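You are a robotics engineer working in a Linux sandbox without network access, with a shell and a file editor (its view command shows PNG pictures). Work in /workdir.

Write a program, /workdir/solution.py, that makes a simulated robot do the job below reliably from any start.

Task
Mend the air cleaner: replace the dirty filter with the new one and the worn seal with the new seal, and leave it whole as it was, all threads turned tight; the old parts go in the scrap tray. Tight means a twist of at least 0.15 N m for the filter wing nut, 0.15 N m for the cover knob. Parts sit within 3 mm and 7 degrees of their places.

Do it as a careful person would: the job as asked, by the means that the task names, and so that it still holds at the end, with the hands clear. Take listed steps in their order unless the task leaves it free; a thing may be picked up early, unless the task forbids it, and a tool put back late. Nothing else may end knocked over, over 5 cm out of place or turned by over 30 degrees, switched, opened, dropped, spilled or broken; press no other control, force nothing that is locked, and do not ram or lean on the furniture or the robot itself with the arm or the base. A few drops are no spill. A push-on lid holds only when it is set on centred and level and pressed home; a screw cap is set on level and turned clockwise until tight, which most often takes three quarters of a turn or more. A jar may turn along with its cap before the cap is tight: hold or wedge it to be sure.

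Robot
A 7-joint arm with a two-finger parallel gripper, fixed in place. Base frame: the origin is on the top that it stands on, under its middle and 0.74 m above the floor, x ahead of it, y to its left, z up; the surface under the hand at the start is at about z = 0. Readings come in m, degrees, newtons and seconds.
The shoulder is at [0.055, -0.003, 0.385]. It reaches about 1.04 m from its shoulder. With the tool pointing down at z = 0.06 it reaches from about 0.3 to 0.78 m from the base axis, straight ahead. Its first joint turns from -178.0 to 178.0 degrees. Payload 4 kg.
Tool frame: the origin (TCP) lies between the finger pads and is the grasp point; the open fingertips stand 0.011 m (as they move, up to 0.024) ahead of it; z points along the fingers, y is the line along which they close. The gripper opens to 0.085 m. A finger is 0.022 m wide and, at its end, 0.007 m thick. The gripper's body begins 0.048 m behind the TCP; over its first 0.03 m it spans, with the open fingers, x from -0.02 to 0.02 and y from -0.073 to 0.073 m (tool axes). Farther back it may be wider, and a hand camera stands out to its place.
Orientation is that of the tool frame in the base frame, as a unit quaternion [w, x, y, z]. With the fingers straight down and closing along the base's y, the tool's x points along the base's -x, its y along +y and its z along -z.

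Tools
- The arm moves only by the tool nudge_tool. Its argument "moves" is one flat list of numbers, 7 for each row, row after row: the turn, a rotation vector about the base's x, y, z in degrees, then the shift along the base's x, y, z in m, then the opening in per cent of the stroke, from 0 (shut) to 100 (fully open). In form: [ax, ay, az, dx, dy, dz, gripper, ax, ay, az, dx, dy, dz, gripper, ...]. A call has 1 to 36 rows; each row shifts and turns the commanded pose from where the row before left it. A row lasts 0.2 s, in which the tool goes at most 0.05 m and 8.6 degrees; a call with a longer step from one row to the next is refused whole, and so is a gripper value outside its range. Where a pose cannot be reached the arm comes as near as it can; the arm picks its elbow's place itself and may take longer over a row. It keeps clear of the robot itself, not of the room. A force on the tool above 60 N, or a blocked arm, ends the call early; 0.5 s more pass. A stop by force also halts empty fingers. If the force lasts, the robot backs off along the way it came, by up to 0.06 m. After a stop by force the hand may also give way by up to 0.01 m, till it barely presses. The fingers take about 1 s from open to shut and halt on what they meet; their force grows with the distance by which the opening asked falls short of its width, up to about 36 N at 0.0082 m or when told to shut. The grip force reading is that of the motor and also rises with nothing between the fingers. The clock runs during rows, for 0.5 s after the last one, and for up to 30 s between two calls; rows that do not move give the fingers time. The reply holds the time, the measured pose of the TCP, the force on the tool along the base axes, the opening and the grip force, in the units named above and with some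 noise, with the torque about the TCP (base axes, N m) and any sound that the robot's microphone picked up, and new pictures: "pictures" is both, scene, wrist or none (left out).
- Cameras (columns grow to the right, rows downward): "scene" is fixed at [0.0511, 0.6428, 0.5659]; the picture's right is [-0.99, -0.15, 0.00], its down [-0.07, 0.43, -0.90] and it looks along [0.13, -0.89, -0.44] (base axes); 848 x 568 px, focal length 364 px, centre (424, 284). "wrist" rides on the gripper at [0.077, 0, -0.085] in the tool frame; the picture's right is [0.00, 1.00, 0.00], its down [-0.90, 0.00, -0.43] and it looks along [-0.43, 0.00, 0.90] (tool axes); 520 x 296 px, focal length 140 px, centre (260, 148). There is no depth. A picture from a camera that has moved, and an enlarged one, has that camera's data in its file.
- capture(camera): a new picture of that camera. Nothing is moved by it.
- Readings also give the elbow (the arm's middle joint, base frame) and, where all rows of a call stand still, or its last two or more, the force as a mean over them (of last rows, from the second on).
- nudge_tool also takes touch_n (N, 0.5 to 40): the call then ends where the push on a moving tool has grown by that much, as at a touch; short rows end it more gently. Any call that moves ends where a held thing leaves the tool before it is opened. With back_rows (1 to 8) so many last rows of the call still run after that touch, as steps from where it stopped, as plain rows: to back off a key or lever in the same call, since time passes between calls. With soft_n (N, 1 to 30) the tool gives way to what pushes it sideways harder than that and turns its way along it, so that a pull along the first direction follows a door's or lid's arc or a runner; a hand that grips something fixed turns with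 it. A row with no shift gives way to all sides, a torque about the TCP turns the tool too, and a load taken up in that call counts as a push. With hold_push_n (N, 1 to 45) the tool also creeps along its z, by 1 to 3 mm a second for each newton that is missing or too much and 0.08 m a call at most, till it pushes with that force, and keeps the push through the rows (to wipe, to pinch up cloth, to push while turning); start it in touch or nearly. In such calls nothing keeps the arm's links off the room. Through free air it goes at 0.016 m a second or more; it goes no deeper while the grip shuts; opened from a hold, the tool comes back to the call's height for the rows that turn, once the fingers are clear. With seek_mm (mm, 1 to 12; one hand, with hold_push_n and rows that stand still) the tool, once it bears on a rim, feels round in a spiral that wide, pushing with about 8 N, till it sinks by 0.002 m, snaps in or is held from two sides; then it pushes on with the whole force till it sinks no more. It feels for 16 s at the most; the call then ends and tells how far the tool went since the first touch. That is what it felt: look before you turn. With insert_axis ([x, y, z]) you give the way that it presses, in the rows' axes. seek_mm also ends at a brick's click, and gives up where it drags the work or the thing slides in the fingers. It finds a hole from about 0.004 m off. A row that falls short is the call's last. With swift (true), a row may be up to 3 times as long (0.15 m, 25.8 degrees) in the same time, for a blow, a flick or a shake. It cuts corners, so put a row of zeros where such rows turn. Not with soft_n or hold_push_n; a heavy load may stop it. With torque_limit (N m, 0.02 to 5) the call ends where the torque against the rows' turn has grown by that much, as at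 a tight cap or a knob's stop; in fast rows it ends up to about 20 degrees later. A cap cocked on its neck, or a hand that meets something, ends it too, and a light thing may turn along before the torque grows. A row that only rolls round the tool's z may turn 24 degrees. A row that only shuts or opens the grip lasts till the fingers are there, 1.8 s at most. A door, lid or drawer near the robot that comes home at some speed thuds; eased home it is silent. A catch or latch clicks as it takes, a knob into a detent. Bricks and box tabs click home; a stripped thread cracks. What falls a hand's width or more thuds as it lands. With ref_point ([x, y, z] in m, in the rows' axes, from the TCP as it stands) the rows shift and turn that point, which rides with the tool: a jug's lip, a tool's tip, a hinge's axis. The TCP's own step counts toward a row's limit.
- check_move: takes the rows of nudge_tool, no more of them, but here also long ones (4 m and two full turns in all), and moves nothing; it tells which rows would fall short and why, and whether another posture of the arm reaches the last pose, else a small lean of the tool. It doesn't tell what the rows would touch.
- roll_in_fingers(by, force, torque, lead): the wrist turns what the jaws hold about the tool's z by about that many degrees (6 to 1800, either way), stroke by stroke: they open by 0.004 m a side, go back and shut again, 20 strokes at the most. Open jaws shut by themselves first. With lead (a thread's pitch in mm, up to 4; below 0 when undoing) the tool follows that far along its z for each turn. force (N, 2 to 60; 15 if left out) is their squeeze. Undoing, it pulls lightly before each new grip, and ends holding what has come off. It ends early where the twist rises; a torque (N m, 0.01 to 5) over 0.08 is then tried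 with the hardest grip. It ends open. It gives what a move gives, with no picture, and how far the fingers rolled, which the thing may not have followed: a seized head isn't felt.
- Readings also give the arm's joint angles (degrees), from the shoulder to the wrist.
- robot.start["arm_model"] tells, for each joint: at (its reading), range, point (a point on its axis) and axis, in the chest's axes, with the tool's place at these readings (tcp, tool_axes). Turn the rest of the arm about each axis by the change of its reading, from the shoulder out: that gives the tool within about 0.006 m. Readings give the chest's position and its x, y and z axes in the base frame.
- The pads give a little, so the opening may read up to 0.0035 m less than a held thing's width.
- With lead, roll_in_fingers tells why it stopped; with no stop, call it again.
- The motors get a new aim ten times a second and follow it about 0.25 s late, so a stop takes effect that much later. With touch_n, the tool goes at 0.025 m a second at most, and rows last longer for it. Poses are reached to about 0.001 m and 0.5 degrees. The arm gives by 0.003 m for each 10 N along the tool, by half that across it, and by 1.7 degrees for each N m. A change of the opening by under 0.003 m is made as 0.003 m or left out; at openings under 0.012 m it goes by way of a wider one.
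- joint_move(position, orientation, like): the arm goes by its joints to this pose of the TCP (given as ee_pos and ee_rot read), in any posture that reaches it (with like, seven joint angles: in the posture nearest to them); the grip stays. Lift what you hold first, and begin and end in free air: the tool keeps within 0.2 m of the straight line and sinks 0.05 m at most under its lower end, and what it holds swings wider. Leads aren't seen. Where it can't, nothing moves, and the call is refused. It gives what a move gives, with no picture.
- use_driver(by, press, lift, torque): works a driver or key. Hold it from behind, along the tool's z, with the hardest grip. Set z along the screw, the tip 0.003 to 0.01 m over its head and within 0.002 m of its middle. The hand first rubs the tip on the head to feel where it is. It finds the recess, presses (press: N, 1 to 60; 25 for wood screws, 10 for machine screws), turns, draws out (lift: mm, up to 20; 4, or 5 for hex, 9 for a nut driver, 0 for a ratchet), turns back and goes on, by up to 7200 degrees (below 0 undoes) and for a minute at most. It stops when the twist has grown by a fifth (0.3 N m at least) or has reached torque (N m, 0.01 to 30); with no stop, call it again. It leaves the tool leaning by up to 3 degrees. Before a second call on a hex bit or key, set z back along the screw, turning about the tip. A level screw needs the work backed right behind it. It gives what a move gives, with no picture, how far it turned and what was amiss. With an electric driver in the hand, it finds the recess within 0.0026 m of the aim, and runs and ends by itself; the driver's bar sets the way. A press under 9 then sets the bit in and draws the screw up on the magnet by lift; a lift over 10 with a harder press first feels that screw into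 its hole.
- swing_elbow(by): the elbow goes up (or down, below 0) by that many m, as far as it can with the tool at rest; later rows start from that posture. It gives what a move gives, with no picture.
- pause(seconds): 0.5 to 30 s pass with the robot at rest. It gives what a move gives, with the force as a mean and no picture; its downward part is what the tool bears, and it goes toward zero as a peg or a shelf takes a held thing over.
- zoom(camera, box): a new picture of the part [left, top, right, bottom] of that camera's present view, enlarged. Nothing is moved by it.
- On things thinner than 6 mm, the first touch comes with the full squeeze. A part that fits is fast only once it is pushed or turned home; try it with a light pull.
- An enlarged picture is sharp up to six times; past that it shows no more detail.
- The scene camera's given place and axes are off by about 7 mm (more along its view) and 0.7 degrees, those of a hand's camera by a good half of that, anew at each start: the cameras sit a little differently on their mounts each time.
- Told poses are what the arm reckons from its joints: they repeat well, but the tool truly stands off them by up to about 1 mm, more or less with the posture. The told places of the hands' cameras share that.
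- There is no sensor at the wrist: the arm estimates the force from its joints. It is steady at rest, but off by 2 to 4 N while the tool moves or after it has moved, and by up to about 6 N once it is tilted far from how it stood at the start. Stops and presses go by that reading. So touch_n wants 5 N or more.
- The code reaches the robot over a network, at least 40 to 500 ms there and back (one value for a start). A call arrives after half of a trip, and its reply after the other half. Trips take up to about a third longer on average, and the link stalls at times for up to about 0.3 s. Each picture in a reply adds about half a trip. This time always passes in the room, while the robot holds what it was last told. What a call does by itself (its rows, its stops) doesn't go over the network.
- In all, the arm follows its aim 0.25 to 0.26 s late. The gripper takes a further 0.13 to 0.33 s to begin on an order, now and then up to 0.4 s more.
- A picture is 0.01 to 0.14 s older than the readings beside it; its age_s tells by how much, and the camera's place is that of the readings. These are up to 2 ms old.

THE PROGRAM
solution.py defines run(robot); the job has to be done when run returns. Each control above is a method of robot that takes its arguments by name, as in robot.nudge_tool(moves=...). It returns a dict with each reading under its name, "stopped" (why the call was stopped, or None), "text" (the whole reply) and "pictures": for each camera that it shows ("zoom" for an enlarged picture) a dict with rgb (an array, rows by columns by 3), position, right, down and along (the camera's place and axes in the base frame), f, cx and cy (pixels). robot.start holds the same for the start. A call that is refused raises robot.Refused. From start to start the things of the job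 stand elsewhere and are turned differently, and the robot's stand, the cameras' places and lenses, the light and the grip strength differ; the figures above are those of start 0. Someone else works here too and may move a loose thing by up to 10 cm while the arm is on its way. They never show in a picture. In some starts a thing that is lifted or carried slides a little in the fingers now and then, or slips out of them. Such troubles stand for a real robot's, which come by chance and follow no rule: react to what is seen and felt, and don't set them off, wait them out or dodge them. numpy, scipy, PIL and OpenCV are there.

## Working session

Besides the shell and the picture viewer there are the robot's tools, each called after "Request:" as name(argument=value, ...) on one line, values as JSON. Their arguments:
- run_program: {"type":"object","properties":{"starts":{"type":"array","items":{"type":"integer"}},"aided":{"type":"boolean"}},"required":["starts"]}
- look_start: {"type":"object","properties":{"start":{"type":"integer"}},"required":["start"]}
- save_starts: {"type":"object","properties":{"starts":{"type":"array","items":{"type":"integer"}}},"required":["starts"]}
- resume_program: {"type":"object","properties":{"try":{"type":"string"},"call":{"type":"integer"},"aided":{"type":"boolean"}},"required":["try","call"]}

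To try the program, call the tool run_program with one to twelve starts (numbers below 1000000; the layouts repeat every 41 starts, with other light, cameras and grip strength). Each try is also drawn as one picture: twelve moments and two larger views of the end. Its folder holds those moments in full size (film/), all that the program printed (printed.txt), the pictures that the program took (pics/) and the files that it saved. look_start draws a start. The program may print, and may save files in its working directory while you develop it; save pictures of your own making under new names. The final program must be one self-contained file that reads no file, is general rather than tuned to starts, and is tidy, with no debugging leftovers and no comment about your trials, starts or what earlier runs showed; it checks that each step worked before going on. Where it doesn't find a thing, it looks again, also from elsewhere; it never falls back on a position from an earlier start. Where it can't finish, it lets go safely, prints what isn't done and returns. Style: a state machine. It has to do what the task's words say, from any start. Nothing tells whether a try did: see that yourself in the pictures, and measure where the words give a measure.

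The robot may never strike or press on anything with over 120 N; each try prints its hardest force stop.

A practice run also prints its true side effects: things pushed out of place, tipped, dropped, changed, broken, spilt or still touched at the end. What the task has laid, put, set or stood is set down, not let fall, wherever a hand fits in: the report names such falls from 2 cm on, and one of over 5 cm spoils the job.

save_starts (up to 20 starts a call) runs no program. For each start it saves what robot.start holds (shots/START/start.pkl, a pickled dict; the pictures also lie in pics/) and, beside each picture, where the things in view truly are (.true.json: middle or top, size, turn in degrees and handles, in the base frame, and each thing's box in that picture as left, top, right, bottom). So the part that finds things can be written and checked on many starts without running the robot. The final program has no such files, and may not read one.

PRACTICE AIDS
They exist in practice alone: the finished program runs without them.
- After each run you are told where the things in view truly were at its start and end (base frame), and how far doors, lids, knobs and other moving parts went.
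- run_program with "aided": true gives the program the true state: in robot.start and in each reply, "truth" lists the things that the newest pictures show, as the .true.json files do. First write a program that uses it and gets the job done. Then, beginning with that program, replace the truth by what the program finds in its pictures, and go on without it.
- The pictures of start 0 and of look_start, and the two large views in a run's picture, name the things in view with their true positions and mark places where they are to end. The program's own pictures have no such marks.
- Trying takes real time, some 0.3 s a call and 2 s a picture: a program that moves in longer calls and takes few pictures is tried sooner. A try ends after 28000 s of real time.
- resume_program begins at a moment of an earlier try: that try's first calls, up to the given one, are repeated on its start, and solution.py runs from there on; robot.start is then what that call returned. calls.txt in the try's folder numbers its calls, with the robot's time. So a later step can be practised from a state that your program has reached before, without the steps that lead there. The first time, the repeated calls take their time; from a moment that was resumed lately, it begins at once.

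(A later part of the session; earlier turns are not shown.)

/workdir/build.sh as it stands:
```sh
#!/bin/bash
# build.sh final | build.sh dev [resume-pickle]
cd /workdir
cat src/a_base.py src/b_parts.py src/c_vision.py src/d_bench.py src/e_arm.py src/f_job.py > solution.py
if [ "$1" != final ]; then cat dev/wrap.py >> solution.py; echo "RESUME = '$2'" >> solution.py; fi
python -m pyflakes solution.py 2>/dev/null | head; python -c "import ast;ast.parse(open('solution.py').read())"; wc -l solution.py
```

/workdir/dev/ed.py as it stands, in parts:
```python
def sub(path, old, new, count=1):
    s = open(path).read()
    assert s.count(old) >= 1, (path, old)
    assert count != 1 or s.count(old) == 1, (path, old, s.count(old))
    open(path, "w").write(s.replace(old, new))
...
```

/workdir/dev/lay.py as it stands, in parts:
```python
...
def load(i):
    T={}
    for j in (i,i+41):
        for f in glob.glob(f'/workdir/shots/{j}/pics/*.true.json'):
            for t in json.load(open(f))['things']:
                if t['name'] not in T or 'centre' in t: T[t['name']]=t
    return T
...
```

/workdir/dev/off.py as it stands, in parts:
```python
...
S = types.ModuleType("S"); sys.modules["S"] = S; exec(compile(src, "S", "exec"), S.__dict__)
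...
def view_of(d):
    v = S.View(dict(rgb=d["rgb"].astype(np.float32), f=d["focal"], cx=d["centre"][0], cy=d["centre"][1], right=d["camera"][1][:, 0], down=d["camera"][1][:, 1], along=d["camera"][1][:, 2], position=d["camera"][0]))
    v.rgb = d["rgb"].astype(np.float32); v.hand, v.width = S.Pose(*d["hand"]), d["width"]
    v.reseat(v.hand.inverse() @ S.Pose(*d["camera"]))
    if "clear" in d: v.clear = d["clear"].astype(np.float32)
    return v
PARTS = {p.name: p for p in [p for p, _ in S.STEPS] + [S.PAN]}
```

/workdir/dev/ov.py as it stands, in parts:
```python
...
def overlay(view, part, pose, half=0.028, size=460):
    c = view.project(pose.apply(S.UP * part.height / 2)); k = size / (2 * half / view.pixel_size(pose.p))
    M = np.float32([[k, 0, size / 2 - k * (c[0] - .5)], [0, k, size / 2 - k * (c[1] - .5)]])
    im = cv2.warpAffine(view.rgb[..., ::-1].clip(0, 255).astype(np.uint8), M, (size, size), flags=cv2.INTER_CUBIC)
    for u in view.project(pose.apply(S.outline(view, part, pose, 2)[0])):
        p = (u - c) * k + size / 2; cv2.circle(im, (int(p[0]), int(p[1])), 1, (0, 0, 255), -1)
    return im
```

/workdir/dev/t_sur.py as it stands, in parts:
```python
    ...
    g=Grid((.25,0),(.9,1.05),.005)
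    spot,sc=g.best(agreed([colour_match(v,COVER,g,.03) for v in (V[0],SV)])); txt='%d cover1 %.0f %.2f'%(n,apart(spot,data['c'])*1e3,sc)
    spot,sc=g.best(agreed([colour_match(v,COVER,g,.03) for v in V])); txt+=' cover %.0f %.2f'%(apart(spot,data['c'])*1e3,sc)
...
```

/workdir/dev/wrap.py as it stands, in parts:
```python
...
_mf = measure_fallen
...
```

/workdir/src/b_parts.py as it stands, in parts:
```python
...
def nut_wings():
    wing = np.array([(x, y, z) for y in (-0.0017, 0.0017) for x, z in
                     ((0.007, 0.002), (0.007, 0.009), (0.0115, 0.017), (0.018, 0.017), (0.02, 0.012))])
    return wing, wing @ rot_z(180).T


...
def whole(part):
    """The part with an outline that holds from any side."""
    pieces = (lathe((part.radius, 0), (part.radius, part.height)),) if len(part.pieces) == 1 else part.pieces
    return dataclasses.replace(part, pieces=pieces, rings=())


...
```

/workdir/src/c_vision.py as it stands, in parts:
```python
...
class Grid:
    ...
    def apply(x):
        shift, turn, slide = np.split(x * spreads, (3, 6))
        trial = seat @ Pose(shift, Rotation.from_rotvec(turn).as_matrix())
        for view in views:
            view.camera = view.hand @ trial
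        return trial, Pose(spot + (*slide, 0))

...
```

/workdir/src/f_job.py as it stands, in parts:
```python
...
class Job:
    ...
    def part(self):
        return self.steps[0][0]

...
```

```bash
cd /workdir && sed -n 400,800p src/f_job.py
```

```text
    def take_thread(self, middle):
        """Grip the nut or the knob on the stud, at a heading within the strokes' range."""
        part, grip = self.part, grip_on(self.part, 0)
        self.open_hand()
        pose = self.sight_fitted()
        yaw = middle if part is NUT else middle + (68 if self.goal is Goal.STUD else -68)
        hand = Pose(at_height(self.bench.stud, part.seat), rot_z(yaw + wrap(pose.yaw - yaw, part.period))) @ grip
        self.travel(Pose(at_height(hand.p, PASSING_HEIGHT + 0.025), hand.R))
        self.reach_down(hand, 0.025)
        self.close_on(grip)

    def wind(self, angle, level, pace=15, pull=0.0, **guard):
        """Roll the hand about the stud and follow the thread, from the part's underside at `level` on.

        A gripped part draws the hand towards the stud's true axis, which the next stroke then uses.
        """
        arm, bench, grip = self.arm, self.bench, self.grip or grip_on(self.part, 0)
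        climb = self.part.lead * angle / 360 if self.grip else 0
        poses = [Pose(at_height(bench.stud, level + share * climb), rot_z(arm.aim.yaw + share * angle)) @ grip
                 for share in np.linspace(0, 1, math.ceil(abs(angle) / pace) + 1)]
        if pull:
            poses += [poses[-1].moved(UP * pull * share) for share in (0.4, 0.8, 1)]
        stopped = arm.follow(poses, **guard)
        if self.grip and not stopped:
            bench.stud = bench.stud + 0.4 * at_height(arm.pose.p - arm.aim.p, 0)
        return stopped

    def comes_free(self, angle, level, pace=15):
        """Make a stroke, then pull lightly.  True if the thread does not hold the part."""
        before = self.arm.pose.p[2]
        self.wind(angle, level, pace, pull=0.003 + max(0, self.underside()[2] - level))
        return self.arm.pose.p[2] > before + self.part.lead * angle / 360 + 0.0018

    def snug(self):
        """Turn on bit by bit until the twist stands."""
        relaxed = self.arm.twist
        for _ in range(4):
            self.wind(-6, self.underside()[2], 3)
            if self.arm.twist - relaxed > TIGHT + 0.1:
                break

    def let_go(self):
        """Open the hand.  Returns the twist that it bore, told by the reading and by how it springs back."""
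        arm = self.arm
        twist, yaw = arm.twist, arm.pose.yaw
        self.open_hand()
        return (twist - arm.twist + wrap(yaw - arm.pose.yaw) / GIVE) / 2

    def destinations(self):
        """Where the part may go next, and what need not be avoided there."""
        if self.goal is Goal.STUD:
            return [at_height(self.bench.stud, self.part.seat)], (self.part, PAN)
        if self.goal is Goal.TRAY:
            return self.bench.tray_places(self.part), (self.part,)
        return self.bench.parking(self.part), (self.part,)

    # -- The states ---------------------------------------------------------------------------

    def survey(self):
        arm, bench = self.arm, self.bench
        arm.grip(STROKE)
        arm.go(Pose(polar(np.clip(bearing(arm.aim.p), -90, 90), 0.45, SURVEY_HEIGHT), arm.aim.R), FAST)
        views = self.sweep() if self.setbacks else [self.overview(bearing(arm.aim.p), 0.4, 12)]
        scene = arm.look_from_scene()
        views += self.look_round(bench.spot(COVER, views + [scene])[0])
        spot, score = bench.spot(COVER, views)
        if score < 0.5:
            raise Setback("the air cleaner is not to be found")
        bench.stud = spot
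        self.calibrate(at_height(spot, COVER.seat))
        if not self.chart(views, scene) and not self.chart(views + self.sweep(), arm.look_from_scene()):
            raise Setback("the new parts and the tray are not all to be found")
        return State.CHOOSE

    def choose(self):
        bench = self.bench
        if not self.steps or self.patience <= 0:
            return State.WITHDRAW
        part, goal = self.steps[0]
        if part in bench.stack and goal is Goal.STUD:
            return State.TIGHTEN if part.lead else State.CHECK if part is NEW_SEAL else State.PRESS
        if part in bench.stack:
            return State.UNSCREW if part.lead else State.LIFT_OFF
        if part not in bench.loose:
            return State.FIND
        if (goal is Goal.ASIDE and bench.stands_free(part)) or (goal is Goal.TRAY and bench.lies_in_tray(part)):
            return self.next_step()
        return State.PICK_UP if bench.stands_free(part) else State.RESCUE

    def unscrew(self):
        arm, part, middle = self.arm, self.part, self.stroke_middle()
        self.take_thread(middle)
        level, stroke = part.seat, 90 - wrap(arm.aim.yaw - middle)
        for _ in range(22):
            if self.comes_free(stroke, level):
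                return State.LIFT_OFF
            self.open_hand()
            level, stroke = min(level + part.lead * stroke / 360, part.seat + part.free_run + 0.001), 180
            self.wind(-stroke, level)
            self.close_on(grip_on(part, 0))
        raise Setback(f"the {part.name} does not come off")

    def lift_off(self):
        arm, part, bench = self.arm, self.part, self.bench
        if self.grip is None:
            self.open_hand()
            level = self.sight_fitted().p[2]
            seat = at_height(bench.stud, level)
            grip = self.best_grip(seat, (PAN,), *self.destinations())
            hand = self.easiest(self.grasps(grip, [seat], (PAN,)))
            self.travel(Pose(at_height(hand.p, PASSING_HEIGHT + self.lowest(hand)), hand.R))
            self.reach_down(hand, part.height - part.grip_level + 0.008)
            self.close_on(grip)
        start = arm.aim
        if (arm.feel(self.held_at(at_height(bench.stud, self.underside()[2] + 0.012)), 0.002, 40 if part.squeeze else 8)
                or arm.feel(self.held_at(at_height(bench.stud, PASSING_HEIGHT)), 0.005, 10)):
            arm.feel(start, SLOW)
            raise Setback(f"the {part.name} catches on the stud")
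        bench.stack.remove(part)
        self.check_hold()
        return State.SET_DOWN

    def pick_up(self):
        arm, part, bench = self.arm, self.part, self.bench
        self.open_hand(0.025)
        for _ in range(3):
            pose = bench.loose[part]
            grip = self.best_grip(pose.p, (part,), *self.destinations())
            options = self.grasps(grip, [pose.p], (part,), self.square_to(pose))
            if min(cost for cost, _ in options) >= Bench.BLOCKED or self.setbacks % 4 == 3:
                return State.RESCUE
            hand = self.easiest(options)
            self.travel(hand.moved(UP * (part.height - part.grip_level + 0.05)))
            found, sure = self.measure_loose(at_height(pose.p, 0))
            if sure < SURE:
                break
            bench.loose[part] = found
            turn = wrap(found.yaw - hand.yaw, part.period) if part.period else 0
            if apart(found.p, pose.p) < 0.012 and abs(turn) < 25:
                self.reach_down(Pose(found.p, rot_z(hand.yaw + turn)) @ grip, part.height - part.grip_level + 0.008)
                self.close_on(grip)
                del bench.loose[part]
                arm.go(arm.aim.moved(UP * 0.02), GENTLE)
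                self.check_hold(fresh=True)
                return State.FIT if self.goal is Goal.STUD else State.SET_DOWN
        raise Setback(f"the {part.name} is not where it was")

    def free_place(self):
        """A place on the bench for the part, which has just been seen to be free."""
        bench, part, rejected = self.bench, self.part, []
        for _ in range(5):
            place = bench.parking(part, rejected)[0]
            self.peek(place)
            view = self.hide_load(self.arm.look().without(bench.solids()))
            patch = Grid(place, part.radius + 0.03, 0.004)
            pixels, inside = view.project(patch.points()), patch.distance(place) < part.radius + 0.03
            if sample(view.bench_top(), pixels)[inside].sum() > 0.9 * sample(view.clear, pixels)[inside].sum():
                return place
            rejected.append(place)
        raise Setback(f"there is no room for the {part.name}")

    def set_down(self):
        arm, part = self.arm, self.part
        if self.goal is Goal.TRAY:
            self.sight_tray()
        places = self.bench.tray_places(part) if self.goal is Goal.TRAY else [self.free_place()]
        hand = self.easiest(self.grasps(self.grip, places, (part,)))
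        place = (hand @ self.grip.inverse()).p
        self.travel(hand.moved(UP * 0.04))
        self.check_hold()
        arm.settle(self.held_at(place + UP * 0.03))
        if not arm.feel(self.held_at(place + UP * 0.004), 0.004):
            arm.go(self.held_at(place - UP * 0.0015), CREEP, touch_n=5)
        if self.underside()[2] > place[2] + 0.006:
            raise Setback(f"something is in the way of the {part.name}")
        self.open_hand(0.014)
        self.bench.loose[part] = Pose(place, rot_z(arm.aim.yaw))
        arm.go(arm.aim.moved(UP * (part.height - part.grip_level + 0.05)), CARRY)
        return State.CHECK

    def fit(self):
        arm, part, bench = self.arm, self.part, self.bench
        self.sight_stud()
        seat = at_height(bench.stud, part.seat)
        yaw = self.stroke_middle() + 90 if part.lead else self.easiest(self.grasps(self.grip, [seat], (PAN,))).yaw
        self.travel(self.held_at(at_height(seat, PASSING_HEIGHT), yaw))
        self.check_hold()
        arm.settle(self.held_at(at_height(seat, STUD_TIP + 0.004)))
        rest = seat + UP * part.free_run
        slack = 0.008 if part is NEW_SEAL else 0.0015 if part.lead else 0.003
        for _ in range(2):
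            if not arm.feel(self.held_at(rest + UP * 0.003), SLOW) and part is not NEW_SEAL:
                arm.feel(self.held_at(rest - UP * 0.003), CREEP, 5)
            if self.underside()[2] < rest[2] + slack or part is NEW_SEAL:
                break
            arm.seek()
            rest = at_height(self.underside(), rest[2])
        if self.underside()[2] > rest[2] + max(slack, 0.004):
            raise Setback(f"the {part.name} does not go on")
        if part.lead:
            bench.stud = at_height(self.underside(), 0)
            if (self.comes_free(-180, self.underside()[2] - 0.001, 7.5)
                    and not arm.feel(arm.aim.moved(UP * 0.01), 0.002, 8)):
                raise Setback(f"the thread of the {part.name} does not take")
            self.wound = 180
        bench.stack.append(part)
        self.open_hand(0.02 if part.lead else 0.014)
        if part.lead:
            self.wind(180, part.seat)
            self.close_on(grip_on(part, 0))
        return State.CHOOSE

    def press(self):
        """Push the filter or the cover home with the fingertips; the filter takes the seal with it, level."""
        arm, part = self.arm, self.part
        self.rise()
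        if self.setbacks:
            self.sight_fitted()
        tips = Pose(at_height(self.bench.stud, part.seat + part.height + fingertip(PRESS_OPENING)),
                    tool_axes(self.stroke_middle()))
        self.travel(Pose(at_height(tips.p, PASSING_HEIGHT + self.lowest(tips)), tips.R))
        arm.grip(PRESS_OPENING)
        arm.settle(tips.moved(UP * (part.free_run + 0.01)))
        for depth in (0.004, 0.009, 0.013, 0.017) if part.free_run else (0.003,):
            arm.go(tips.moved(-UP * depth), CREEP)
            height = arm.pose.p[2] - tips.p[2]
            arm.let_up(tips.moved(UP * (max(height, 0) + 0.003)))
            if height < 0.001:
                break
        if abs(height) > 0.0015:
            raise Setback(f"the {part.name} does not go home")
        return State.CHECK

    def tighten(self):
        arm, part, middle = self.arm, self.part, self.stroke_middle()
        if self.grip is None:
            self.take_thread(middle)
        thread = 360 * part.free_run / part.lead
        for _ in range(24):
            before = wrap(arm.aim.yaw - middle)
            pace = 15 if 0 < self.wound < thread - 540 else 7.5
            if self.wind(-before - 90, part.seat + 0.0003, pace, torque_limit=TIGHT):
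                self.snug()
            after = wrap(arm.aim.yaw - middle)
            self.wound += before - after
            if self.let_go() > TIGHT:
                if self.wound < 0.6 * thread:
                    raise Setback(f"the {part.name} binds before it is down")
                return State.CHECK
            self.wind(180 if after < -75 else 0, part.seat)
            self.close_on(grip_on(part, 0))
        raise Setback(f"the {part.name} does not get tight")

    def check(self):
        part, bench = self.part, self.bench
        if self.goal is Goal.STUD:
            self.rise()
            self.sight_fitted()
            return self.next_step()
        pose, sure = self.measure_loose(bench.loose[part].p)
        if sure < SURE:
            raise Setback(f"the {part.name} is not where it was set down")
        bench.loose[part] = pose
        return State.CHOOSE

    def recover(self):
        arm, part, bench = self.arm, self.part, self.bench
        if bench.tray is None:
            return State.SURVEY
        if self.lifts_clear():
            return State.LAY_ASIDE
        if self.grip is not None and not (self.holding() and part in bench.stack):
            self.lose(self.underside())
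        elif part in bench.loose:
            self.lose(bench.loose[part].p)
        self.open_hand(0.03)
        self.rise()
        if arm.wrist_reversed:
            arm.reset_posture()
        if part in bench.stack and self.goal is Goal.STUD and self.setbacks % 3 == 0:
            again = [(NEW_SEAL, Goal.ASIDE), (NEW_SEAL, Goal.STUD)] if part is NEW_FILTER else []
            self.steps[:0] = [(part, Goal.ASIDE), *again]
        return State.CHOOSE

    def find(self):
        part, bench, near = self.part, self.bench, self.last_place
        places = self.search(part, near)
        if apart(near, bench.stud) < PAN.radius:
            self.peek(bench.stud)
            if self.on_stud(self.arm.close_up(at_height(bench.stud, 0.06), 0.07)):
                bench.stack.append(part)
                return State.CHOOSE
            places = itertools.chain([bench.stud], places)
        for place in places:
            pose = None
            with contextlib.suppress(Setback):
                pose = self.sight_fallen(place)
            if pose is None:
                continue
            if pose.tilt < 8 and apart(pose.p, bench.stud) < 0.004:
                bench.stack.append(part)
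            else:
                bench.loose[part] = pose
            return State.CHOOSE
        self.patience -= PATIENCE // 4
        raise Setback(f"the {part.name} is not to be found")

    def rescue(self):
        arm, part, bench = self.arm, self.part, self.bench
        self.setbacks, self.patience = self.setbacks + 1, self.patience - 1
        pose = bench.loose[part]
        middle, axis = pose.apply(waist(part)), pose.R[:, 2]
        floor = max(0.0, pose.apply(np.vstack(whole(part).pieces))[:, 2].min())
        on_side = 25 < pose.tilt < 155
        yaws = math.degrees(math.atan2(axis[1], axis[0])) + np.array([0, 180]) if on_side else \
            self.square_to(pose) if part is NUT else None
        width = 2 * part.radius if part is NUT and on_side else part.grip_width
        arm.grip(width + 0.022)
        reach = round(middle[2] - floor, 3)
        low = max(0.0015, reach - 0.014) if on_side else part.grip_level if pose.tilt < 90 else 0.002
        options = []
        for lean in (LEANS[0], -20, 0, 15, 30, 45, LEANS[1]):
            for cost, hand in self.grasps(pinch(width, low, reach + 0.008, lean), [at_height(middle, floor)],
                                          (part,), yaws):
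                wanted = righting_lean(pose.inverse() @ hand)
                left = abs(wanted - np.clip(wanted, *LEANS)) - max(10, pose.tilt - 80)
                options.append((cost + (max(0, left) / 12) ** 2 + (lean / 60) ** 2, hand))
        if min(cost for cost, _ in options) >= Bench.BLOCKED:
            return self.clear_way(middle)
        hand = self.easiest(options)
        self.travel(hand.moved(UP * (part.height + 0.02)))
        self.reach_down(hand, part.height + 0.01, 0.008)
        self.close_on(pose.inverse() @ arm.pose, anyhow=True)
        if arm.feel(arm.aim.moved(UP * 0.03), SLOW, 10):
            self.open_hand()
            raise Setback(f"the {part.name} is stuck")
        del bench.loose[part]
        return State.LAY_ASIDE

    def clear_way(self, place):
        """Move aside the loose part that stands nearest to a place."""
        bench = self.bench
        gaps = {other: apart(pose.p, place) - other.radius for other, pose in bench.loose.items()
                if other is not self.part and bench.stands_free(other)}
        if not gaps or min(gaps.values()) > 0.15:
            raise Setback(f"there is no room to take the {self.part.name}")
        self.steps.insert(0, (min(gaps, key=gaps.get), Goal.ASIDE))
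        return State.RESCUE

    def lay_aside(self):
        arm, part = self.arm, self.part
        place = self.free_place()
        hand = Pose(np.zeros(3), tool_axes(0, np.clip(righting_lean(self.grip), *LEANS)))
        middle = (hand @ self.grip.inverse()).apply(UP * part.height / 2)
        hand = self.easiest(self.grasps(hand.moved(at_height(-middle, self.lowest(hand))), [place], (part,)))
        self.travel(hand.moved(UP * 0.035))
        arm.feel(hand.moved(-UP * 0.012), 0.002)
        arm.grip(self.held_width + 0.02)
        self.lose(place)
        self.rise()
        return State.CHOOSE

    def withdraw(self):
        arm = self.arm
        if self.lifts_clear():
            try:
                self.lay_aside()
            except (Setback, arm.robot.Refused):
                with contextlib.suppress(Setback):
                    arm.feel(Pose(at_height(arm.aim.p, 0), arm.aim.R), SLOW)
        if self.steps:
            arm.grip(min(arm.width + 0.02, STROKE))
        self.grip = None
        self.rise(0.3)
        return State.DONE


def run(robot):
    Job(robot).run()
```

```bash
cd /workdir && cat dev/wrap.py dev/off.py dev/ov.py dev/ed.py lg.sh; ls runs | tail -12; ls runs/040_start8 | head -40
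```

```text
# ============================ development wrapper (not in the final program) ============================
import os, time, pickle, traceback
np.set_printoptions(precision=4, suppress=True, linewidth=220)
_LOG = open("log.txt", "w"); _S = dict(t=0, n=0, k=0, job=None, truth={})
def _log(*a):
    print("%6.1f #%d" % (_S["t"], _S["n"]), *a, file=_LOG, flush=True)
_NAMES = {"knob": "cover knob", "cover": "air cleaner cover", "wing nut": "filter wing nut", "dirty filter": "dirty filter", "worn seal": "worn seal", "new seal": "new seal", "new filter": "new filter", "base": "air cleaner base"}
def _mm(p): return "[" + " ".join("%.1f" % (v * 1e3) for v in p) + "]"
class _Spy:
    def __init__(s, r):
        s.r = r; s.start = dict(r.start); s.Refused = r.Refused; _S["t"] = r.start.get("time", 0)
        if "wrist" not in s.start.get("pictures", {}): s.start["pictures"] = r.capture(camera="wrist")["pictures"]
    def __getattr__(s, name):
        def call(**k):
            _S["n"] += 1
            try: rep = (name == "nudge_tool" and _forced(s, k)) or getattr(s.r, name)(**k)
            except s.r.Refused as e:
                _S["n"] -= 0; _log("  REFUSED", name, e); raise
            _S["t"] = rep.get("time", _S["t"])
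            for t in rep.get("truth", []): _S["truth"][t["name"]] = t
            if "ee_pos" in rep and name != "check_move" and name != "capture":
                w, *xyz = rep["ee_rot"]; P = Pose(np.array(rep["ee_pos"]), Rotation.from_quat([*xyz, w]).as_matrix())
                opts = {a: b for a, b in k.items() if a != "moves"}
                extra = [a[:30] for a in rep if "reach" in a]
                _log("  .", name[:5], len(k.get("moves", [])) // 7, opts or "", _mm(P.p), "yaw %.1f lean %.1f" % (P.yaw, lean_of(P)),
                     "F", [round(f, 1) for f in rep["force"]], "T", rep["torque"][2], "w %.1f ff %.0f" % (rep["width"] * 1e3, rep["finger_force"]), "j3567", *[int(rep["joint angles"][k]) for k in (2, 4, 5, 6)],
                     (rep["stopped"] or "")[:110], *extra, rep.get("sound", ""), *[a + ":" + str(b)[:80] for a, b in rep.items() if "sound" in a or "heard" in a])
                if "seek_mm" in k or "left the tool" in (rep["stopped"] or ""): _log("   text", rep["text"][:900].replace("\n", " | "))
            elif name == "check_move" and "would fall short" in rep: _log("  . check", str(rep["would fall short"])[:160])
            return rep
        return call
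def _shot(view, part, pose, text):
    im = view.rgb[..., ::-1].clip(0, 255).astype(np.uint8).copy()
    m = view.clear < .5; im[m] = im[m] // 2 + np.uint8([50, 0, 0])
    for u in view.project(pose.apply(outline(view, part, pose)[0])):
        cv2.circle(im, tuple(int(x) for x in np.clip((u - .5) * 16, -1e6, 1e6)), 12, (0, 255, 0), -1, cv2.LINE_AA, 4)
    cv2.putText(im, text, (3, 14), 0, .45, (0, 255, 255), 1, cv2.LINE_AA)
    cv2.imwrite("m%04d_%d.jpg" % (_S["n"], _S["k"] % 10), im); _S["k"] += 1
_ms, _mh, _tm = measure_standing, measure_held, tray_match
def measure_standing(view, part, near, within):
    pose, sure = _ms(view, part, near, within); _dump("stand", view, part, near=near, within=within)
    txt = "%s %s d%s yaw %.0f sure %.2f" % (part.name, _mm(pose.p), _mm((pose.p - near)[:2]), pose.yaw, sure)
    t = _S["truth"].get(_NAMES[part.name])
    if t and "centre" in t: txt += " TRUE %s tilt %s" % (_mm(np.array(t["centre"]) - pose.p - UP * (part.height if part is not PAN else .137) / 2), t.get("tilt"))
    _log(" M", txt); _shot(view, part, pose, "#%d " % _S["n"] + txt); return pose, sure
def _dump(kind, view, part, **k):
    pickle.dump(dict(rgb=view.rgb.round().astype(np.uint8), clear=view.clear.astype(np.uint8), focal=view.focal, centre=view.centre, hand=(view.hand.p, view.hand.R), camera=(view.camera.p, view.camera.R), width=view.width, part=part.name,
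        truth=_S["truth"].get(_NAMES[part.name]), **k), open("%s_%d_%d.pkl" % (kind, _S["n"], _S["k"] % 10), "wb"))
def measure_held(view, part, expected, fresh):
    pose, sure = _mh(view, part, expected, fresh); _dump("held", view, part, expected=(expected.p, expected.R), fresh=fresh)
    txt = "held %s d%s pitch %.1f sure %.2f" % (part.name, _mm(pose.p - expected.p), np.degrees(np.cross(expected.R[:, 2], pose.R[:, 2])[1]), sure)
    t = _S["truth"].get(_NAMES[part.name])
    if t and "centre" in t: txt += " TRUE %s tilt %s" % (_mm(view.hand.inverse().apply(np.array(t["centre"])) - expected.apply(UP * part.height / 2)), t.get("tilt"))
    _log(" M", txt); _shot(view, part, view.hand @ pose, "#%d " % _S["n"] + txt); return pose, sure
_mf = measure_fallen
def measure_fallen(view, part, places, within):
    global measure_standing
    keep, measure_standing = measure_standing, _ms
    try: pose, sure = _mf(view, part, places, within)
    finally: measure_standing = keep
    mid = pose.apply(UP * part.height / 2)
    txt = "fallen %s mid %s tilt %.0f sure %.2f levels %s" % (part.name, _mm(mid), pose.tilt, sure, _mm([p[2] for p in places]))
    t = _S["truth"].get(_NAMES[part.name])
    if t and "centre" in t: txt += " TRUE %s tilt %s" % (_mm(np.array(t["centre"]) - mid), t.get("tilt"))
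    _log(" M", txt); _shot(view, whole(part), pose, "#%d " % _S["n"] + txt)
    pickle.dump(dict(rgb=view.rgb.astype(np.float16), focal=view.focal, centre=view.centre, hand=(view.hand.p, view.hand.R), camera=(view.camera.p, view.camera.R), width=view.width, part=part.name, places=places, truth=t), open("fallen_%d.pkl" % _S["n"], "wb"))
    return pose, sure
def tray_match(views, grid, last=None):
    pose, sc = _tm(views, grid, last); _log(" M tray", _mm(pose.p), "yaw %.0f score %.2f" % (pose.yaw, sc)); return pose, sc
def _hook(cls, name, after):
    f = getattr(cls, name)
    def g(self, *a, **k):
        r = f(self, *a, **k); after(self, r, *a, **k); return r
    setattr(cls, name, g)
def _likely(s, r, part, views, *a):
    grid, sc = r; sc = sc.copy(); out = []
    for _ in range(3):
        p, b = grid.best(sc); out.append("%s %.2f" % (_mm(p[:2]), b)); sc[grid.distance(p) < min(part.radius + 0.015, 0.04)] = -1
    t = _S["truth"].get(_NAMES[part.name], {})
    _log(" M spot", part.name, *out, "TRUE", t.get("centre"))
    if s.tray is not None: cv2.imwrite("s%04d.jpg" % _S["n"], views[0].rgb[..., ::-1].astype(np.uint8))
_hook(Bench, "likelihood", _likely)
_hook(Job, "calibrate", lambda s, r, *a: _log(" M seat", s.arm.seat.p, _mm(s.bench.stud)))
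_hook(Bench, "chart_bare", lambda s, r, *a: _log(" M plate", s.plate_yaw, "TRUE", _S["truth"].get("air cleaner base", {}).get("yaw", 0) % 180))
_hook(Job, "let_go", lambda s, r, *a: _log(" M twist %.2f wound %.0f" % (r, s.wound)))
_hook(Job, "easiest", lambda s, r, o: _log(" P", _mm(r.p), "rel %.0f lean %.0f cost %.2f" % (wrap(r.yaw - bearing(r.p)), lean_of(r), min(c for c, h in o if h is r))))
def _save(job, path):
    b = job.bench; f = lambda q: (q.p, q.R)
    pickle.dump(dict(stud=b.stud, plate_yaw=b.plate_yaw, tray=f(b.tray), loose={p.name: f(q) for p, q in b.loose.items()}, stack=[p.name for p in b.stack], seat=f(job.arm.seat),
        steps=[(p.name, g.name) for p, g in job.steps], n=_S["n"], opening=job.arm.opening, grip=job.grip and f(job.grip), held=job.held_width, wound=job.wound,
        last=job.last_place, aim=f(job.arm.aim), setbacks=job.setbacks, maps=_S.get("maps", os.path.abspath("maps.npz"))), open(path, "wb"))
def _load(robot, path):
    job = Job(_Spy(robot)); d = pickle.load(open(path, "rb")); P = {p.name: p for p, _ in STEPS}; b = job.bench
    _S["maps"] = os.path.dirname(path) + "/maps.npz" if os.path.exists(os.path.dirname(path) + "/maps.npz") else d["maps"]; m = np.load(_S["maps"])
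    b.stud, b.plate_yaw, b.tray = d["stud"], d["plate_yaw"], Pose(*d["tray"]); b.loose = {P[n]: Pose(*v) for n, v in d["loose"].items()}
    b.stack = [P[n] for n in d["stack"]]; b.bare = m["bare"]; b.room = m["room"].astype(float); job.arm.seat = Pose(*d["seat"]); job.steps = [(P[p], Goal[g]) for p, g in d["steps"]]
    job.arm.opening, job.grip, job.held_width, job.wound, job.last_place, job.arm.aim = d["opening"], d["grip"] and Pose(*d["grip"]), d["held"], d["wound"], d["last"], Pose(*d["aim"])
    _S["n"] = d["n"]; _S["job"] = job; return job
def _state(name):
    f = getattr(Job, name)
    def g(self):
        _log("STATE", name, self.part.name if self.steps else "", "cpu %.0f" % time.process_time()); _S["state"] = name; _S["k_state"] = 0
        if name == "choose":
            if "maps" not in _S and not os.path.exists("maps.npz"): np.savez_compressed("maps.npz", bare=self.bench.bare, room=self.bench.room.astype(np.float16))
            _save(self, "state_%d.pkl" % _S["n"])
        try: return f(self)
        except Exception as e:
            _log("SETBACK", name, type(e).__name__, str(e)[:200])
            print("SETBACK t%.0f #%d" % (_S["t"], _S["n"]), name, self.part.name if self.steps else "", "-", str(e)[:70])
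            if not isinstance(e, Setback): _log(traceback.format_exc())
            if _S["truth"] and self.steps and name != "recover":
                self.arm.robot.capture(camera="scene"); t = _S["truth"].get(_NAMES[self.part.name], {})
                _log("   truth", t.get("centre"), t.get("tilt"), t.get("foot_top_z"), "stud", self.bench.stud)
            raise
    setattr(Job, name, g)
for _s in State:
    if _s is not State.DONE: _state(_s.name.lower())
def run(robot):
    if RESUME: job = _load(robot, RESUME); Job.survey = lambda s: State.CHOOSE
    else: job = _S["job"] = Job(_Spy(robot))
    _report(job)
def _report(job):
    import io
    buf = io.StringIO()
    try:
        with contextlib.redirect_stdout(buf): job.run()
    except Exception: print(traceback.format_exc()[-600:])
    lines = buf.getvalue().splitlines(); sb = [l for l in lines if l.startswith("SETBACK")]
    print("\n".join([l[8:] for l in sb[:4]] + ([] if len(sb) <= 4 else ["... %d setbacks" % len(sb)]) + [l for l in lines if l.startswith("Not done")][:1] + lines[-1:]))
Part.__repr__ = lambda s: s.name
DROPS = []   # (part name, goal name, state, nth moving call with a load in that state, row)
def _forced(s, k):
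    job = _S["job"]
    if not DROPS or job is None or job.grip is None or not job.steps or len(k["moves"]) < 21: return None
    for d in DROPS:
        if d[:3] == (job.part.name, job.goal.name, _S["state"]):
            _S["k_state"] += 1
            if _S["k_state"] < d[3]: return None
            DROPS.remove(d); rows = np.array(k["moves"]).reshape(-1, 7); r = min(d[4], len(rows) - 2); rows = rows[:r + 4]; shut = rows[0, 6]
            rows[r:, 6] = min(100, (job.held_width + 0.015) / STROKE * 100)
            s.r.nudge_tool(moves=rows.ravel().tolist()); rep = dict(s.r.nudge_tool(moves=[0] * 6 + [shut])); _S["n"] += 1
            rep["stopped"] = "FORCED DROP: the held thing left the tool"; return rep
import sys, os, types, pickle, numpy as np
os.chdir("/tmp"); sys.path.insert(0, "/workdir")
import importlib.util
src = "".join(open("/workdir/src/%s.py" % n).read() for n in ("a_base", "b_parts", "c_vision", "d_bench", "e_arm", "f_job")) + open("/workdir/dev/wrap.py").read()
S = types.ModuleType("S"); sys.modules["S"] = S; exec(compile(src, "S", "exec"), S.__dict__)
def job_at(run, n, start=2):
    class R:
        Refused = type("Refused", (Exception,), {})
        start = pickle.load(open("/workdir/shots/2/start.pkl", "rb"))
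    return S._load(R(), f"/workdir/runs/{run}/state_{n}.pkl")
def view_of(d):
    v = S.View(dict(rgb=d["rgb"].astype(np.float32), f=d["focal"], cx=d["centre"][0], cy=d["centre"][1], right=d["camera"][1][:, 0], down=d["camera"][1][:, 1], along=d["camera"][1][:, 2], position=d["camera"][0]))
    v.rgb = d["rgb"].astype(np.float32); v.hand, v.width = S.Pose(*d["hand"]), d["width"]
    v.reseat(v.hand.inverse() @ S.Pose(*d["camera"]))
    if "clear" in d: v.clear = d["clear"].astype(np.float32)
    return v
PARTS = {p.name: p for p in [p for p, _ in S.STEPS] + [S.PAN]}
import sys; sys.path.insert(0, "/workdir/dev")
from off import *
import cv2
def overlay(view, part, pose, half=0.028, size=460):
    c = view.project(pose.apply(S.UP * part.height / 2)); k = size / (2 * half / view.pixel_size(pose.p))
    M = np.float32([[k, 0, size / 2 - k * (c[0] - .5)], [0, k, size / 2 - k * (c[1] - .5)]])
    im = cv2.warpAffine(view.rgb[..., ::-1].clip(0, 255).astype(np.uint8), M, (size, size), flags=cv2.INTER_CUBIC)
    for u in view.project(pose.apply(S.outline(view, part, pose, 2)[0])):
        p = (u - c) * k + size / 2; cv2.circle(im, (int(p[0]), int(p[1])), 1, (0, 0, 255), -1)
    return im
def sub(path, old, new, count=1):
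    s = open(path).read()
    assert s.count(old) >= 1, (path, old)
    assert count != 1 or s.count(old) == 1, (path, old, s.count(old))
    open(path, "w").write(s.replace(old, new))
A, P, V, B, R, J = ("/workdir/src/%s.py" % n for n in ("a_base", "b_parts", "c_vision", "d_bench", "e_arm", "f_job"))
#!/bin/bash
# lg.sh run from to
awk -v a=$2 -v b=$3 '{n=substr($2,2)+0; if(n>=a && n<=b) print}' /workdir/runs/$1/log.txt | sed -e 's/stopped in row/row/; s/the force on the tool changed by as much as was asked.*/TOUCH/; s/out of reach, approached as fa/oor/; s/  */ /g; s/touch_n/tn/' | sed -e 's/ \. nudge/ n/; s/j3567/j/; s/torque_limit/tl/; s/the torque grew.*/TORQUE/' | cut -c1-170
038_start15
039_start15
039_start2
040_start0
040_start14
040_start25
040_start3
040_start31
040_start36
040_start6
040_start8
041_start6
calls.txt
fallen_423.pkl
fallen_453.pkl
fallen_509.pkl
fallen_515.pkl
fallen_553.pkl
fallen_570.pkl
fallen_580.pkl
fallen_608.pkl
fallen_637.pkl
fallen_666.pkl
fallen_695.pkl
fallen_724.pkl
fallen_745.pkl
fallen_774.pkl
fallen_792.pkl
fallen_823.pkl
film
film.png
log.txt
m0030_0.jpg
m0030_1.jpg
m0030_2.jpg
m0088_3.jpg
m0097_4.jpg
m0103_5.jpg
m0109_6.jpg
m0109_7.jpg
m0119_8.jpg
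m0127_9.jpg
m0134_0.jpg
m0140_1.jpg
m0140_2.jpg
m0140_3.jpg
m0197_4.jpg
m0206_5.jpg
m0212_6.jpg
m0218_7.jpg
m0218_8.jpg
m0228_9.jpg
```

```bash
cd /workdir && cat > /tmp/t1.py <<'EOF'
import sys; sys.path.insert(0, "/workdir/dev")
from ed import *
sub(P, """((0.007, 0.002), (0.007, 0.009), (0.0115, 0.017), (0.018, 0.017), (0.02, 0.012))])""",
"""((0.007, 0.002), (0.0095, 0.002), (0.0175, 0.006), (0.0205, 0.0125),
                      (0.018, 0.017), (0.0115, 0.017), (0.007, 0.009))])""")
EOF
python /tmp/t1.py; cat > /tmp/t2.py <<'EOF'
import sys; sys.path.insert(0, "/workdir/dev")
from ov import *
import glob
ims=[]
for f in sorted(glob.glob("/workdir/runs/040_start8/fallen_*.pkl")):
    d=pickle.load(open(f,"rb")); v=view_of(d); part=PARTS[d["part"]]
    S.measure_standing=S._ms
    pose,sure=S._mf(v,part,d["places"],0.025)
    mid=pose.apply(S.UP*part.height/2); t=d["truth"] or {}
    print(f[-14:],part.name,"tilt %.0f sure %.2f"%(pose.tilt,sure), (np.array(t.get("centre",mid))-mid).round(4), t.get("tilt"))
    im=overlay(v,S.whole(part),pose,size=300); cv2.putText(im,f[-8:-4]+" %.0f %.2f"%(pose.tilt,sure),(3,14),0,.5,(0,255,255),1); ims.append(im)
while len(ims)%4: ims.append(ims[0]*0)
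cv2.imwrite("/workdir/view/a.jpg",np.vstack([np.hstack(ims[i:i+4]) for i in range(0,len(ims),4)]))
EOF
python /tmp/t2.py
```

```text
fallen_423.pkl wing nut tilt 0 sure 0.57 [ 0.0007 -0.0002  0.0005] 0
fallen_453.pkl wing nut tilt 0 sure 0.66 [0.0001 0.0004 0.0005] 0
fallen_509.pkl wing nut tilt 0 sure 0.00 [-0.1967  0.0052 -0.0895] 131
fallen_515.pkl wing nut tilt 131 sure 0.55 [-0.0002  0.0001  0.0001] 131
fallen_553.pkl wing nut tilt 131 sure 0.57 [0.0002 0.0003 0.0001] 131
fallen_570.pkl wing nut tilt 131 sure 0.60 [0.0006 0.0009 0.0001] 131
fallen_580.pkl wing nut tilt 131 sure 0.56 [0.0006 0.0003 0.0001] 131
fallen_608.pkl wing nut tilt 131 sure 0.71 [0.0006 0.     0.0001] 131
fallen_637.pkl wing nut tilt 131 sure 0.62 [-0.0003 -0.0002  0.0001] 131
fallen_666.pkl wing nut tilt 131 sure 0.57 [-0.0002 -0.0001  0.0001] 131
fallen_695.pkl wing nut tilt 131 sure 0.66 [-0.0004  0.      0.0001] 131
fallen_724.pkl wing nut tilt 131 sure 0.67 [-0.0006 -0.0001  0.0001] 131
fallen_745.pkl wing nut tilt 131 sure 0.61 [0.0002 0.0005 0.0001] 131
fallen_774.pkl wing nut tilt 131 sure 0.67 [-0.0001  0.0004  0.0001] 131
fallen_792.pkl wing nut tilt 131 sure 0.69 [-0.0002  0.0004  0.0001] 131
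fallen_823.pkl wing nut tilt 90 sure 0.76 [-0.0001 -0.0004 -0.0005] 90
```

View /workdir/view/a.jpg

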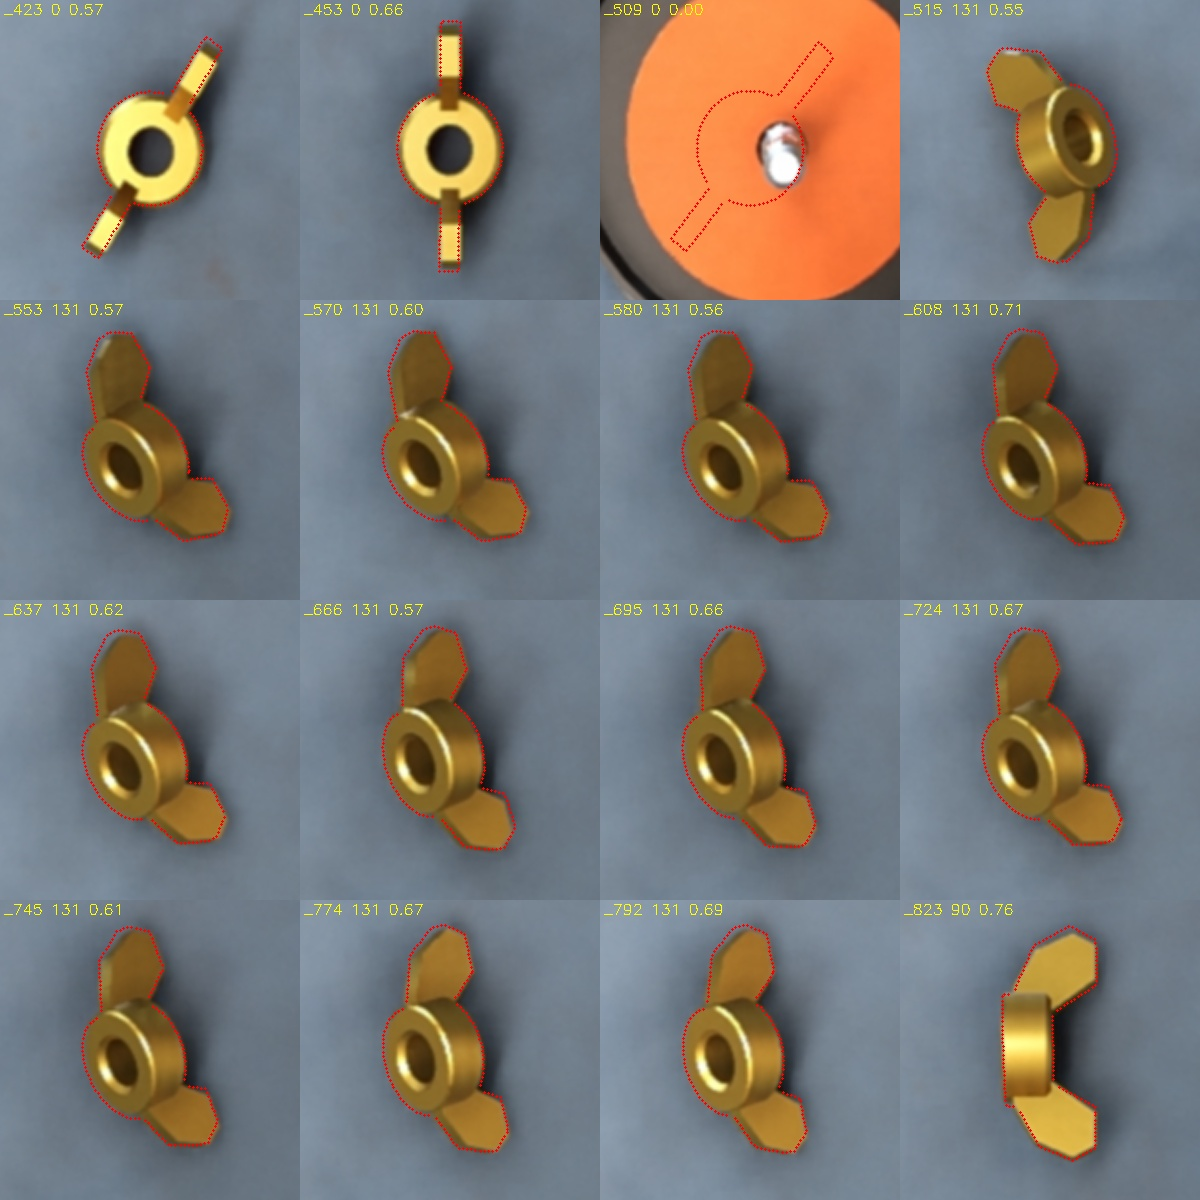

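```bash
cd /workdir && ./build.sh dev
```

```text
1976 solution.py
```

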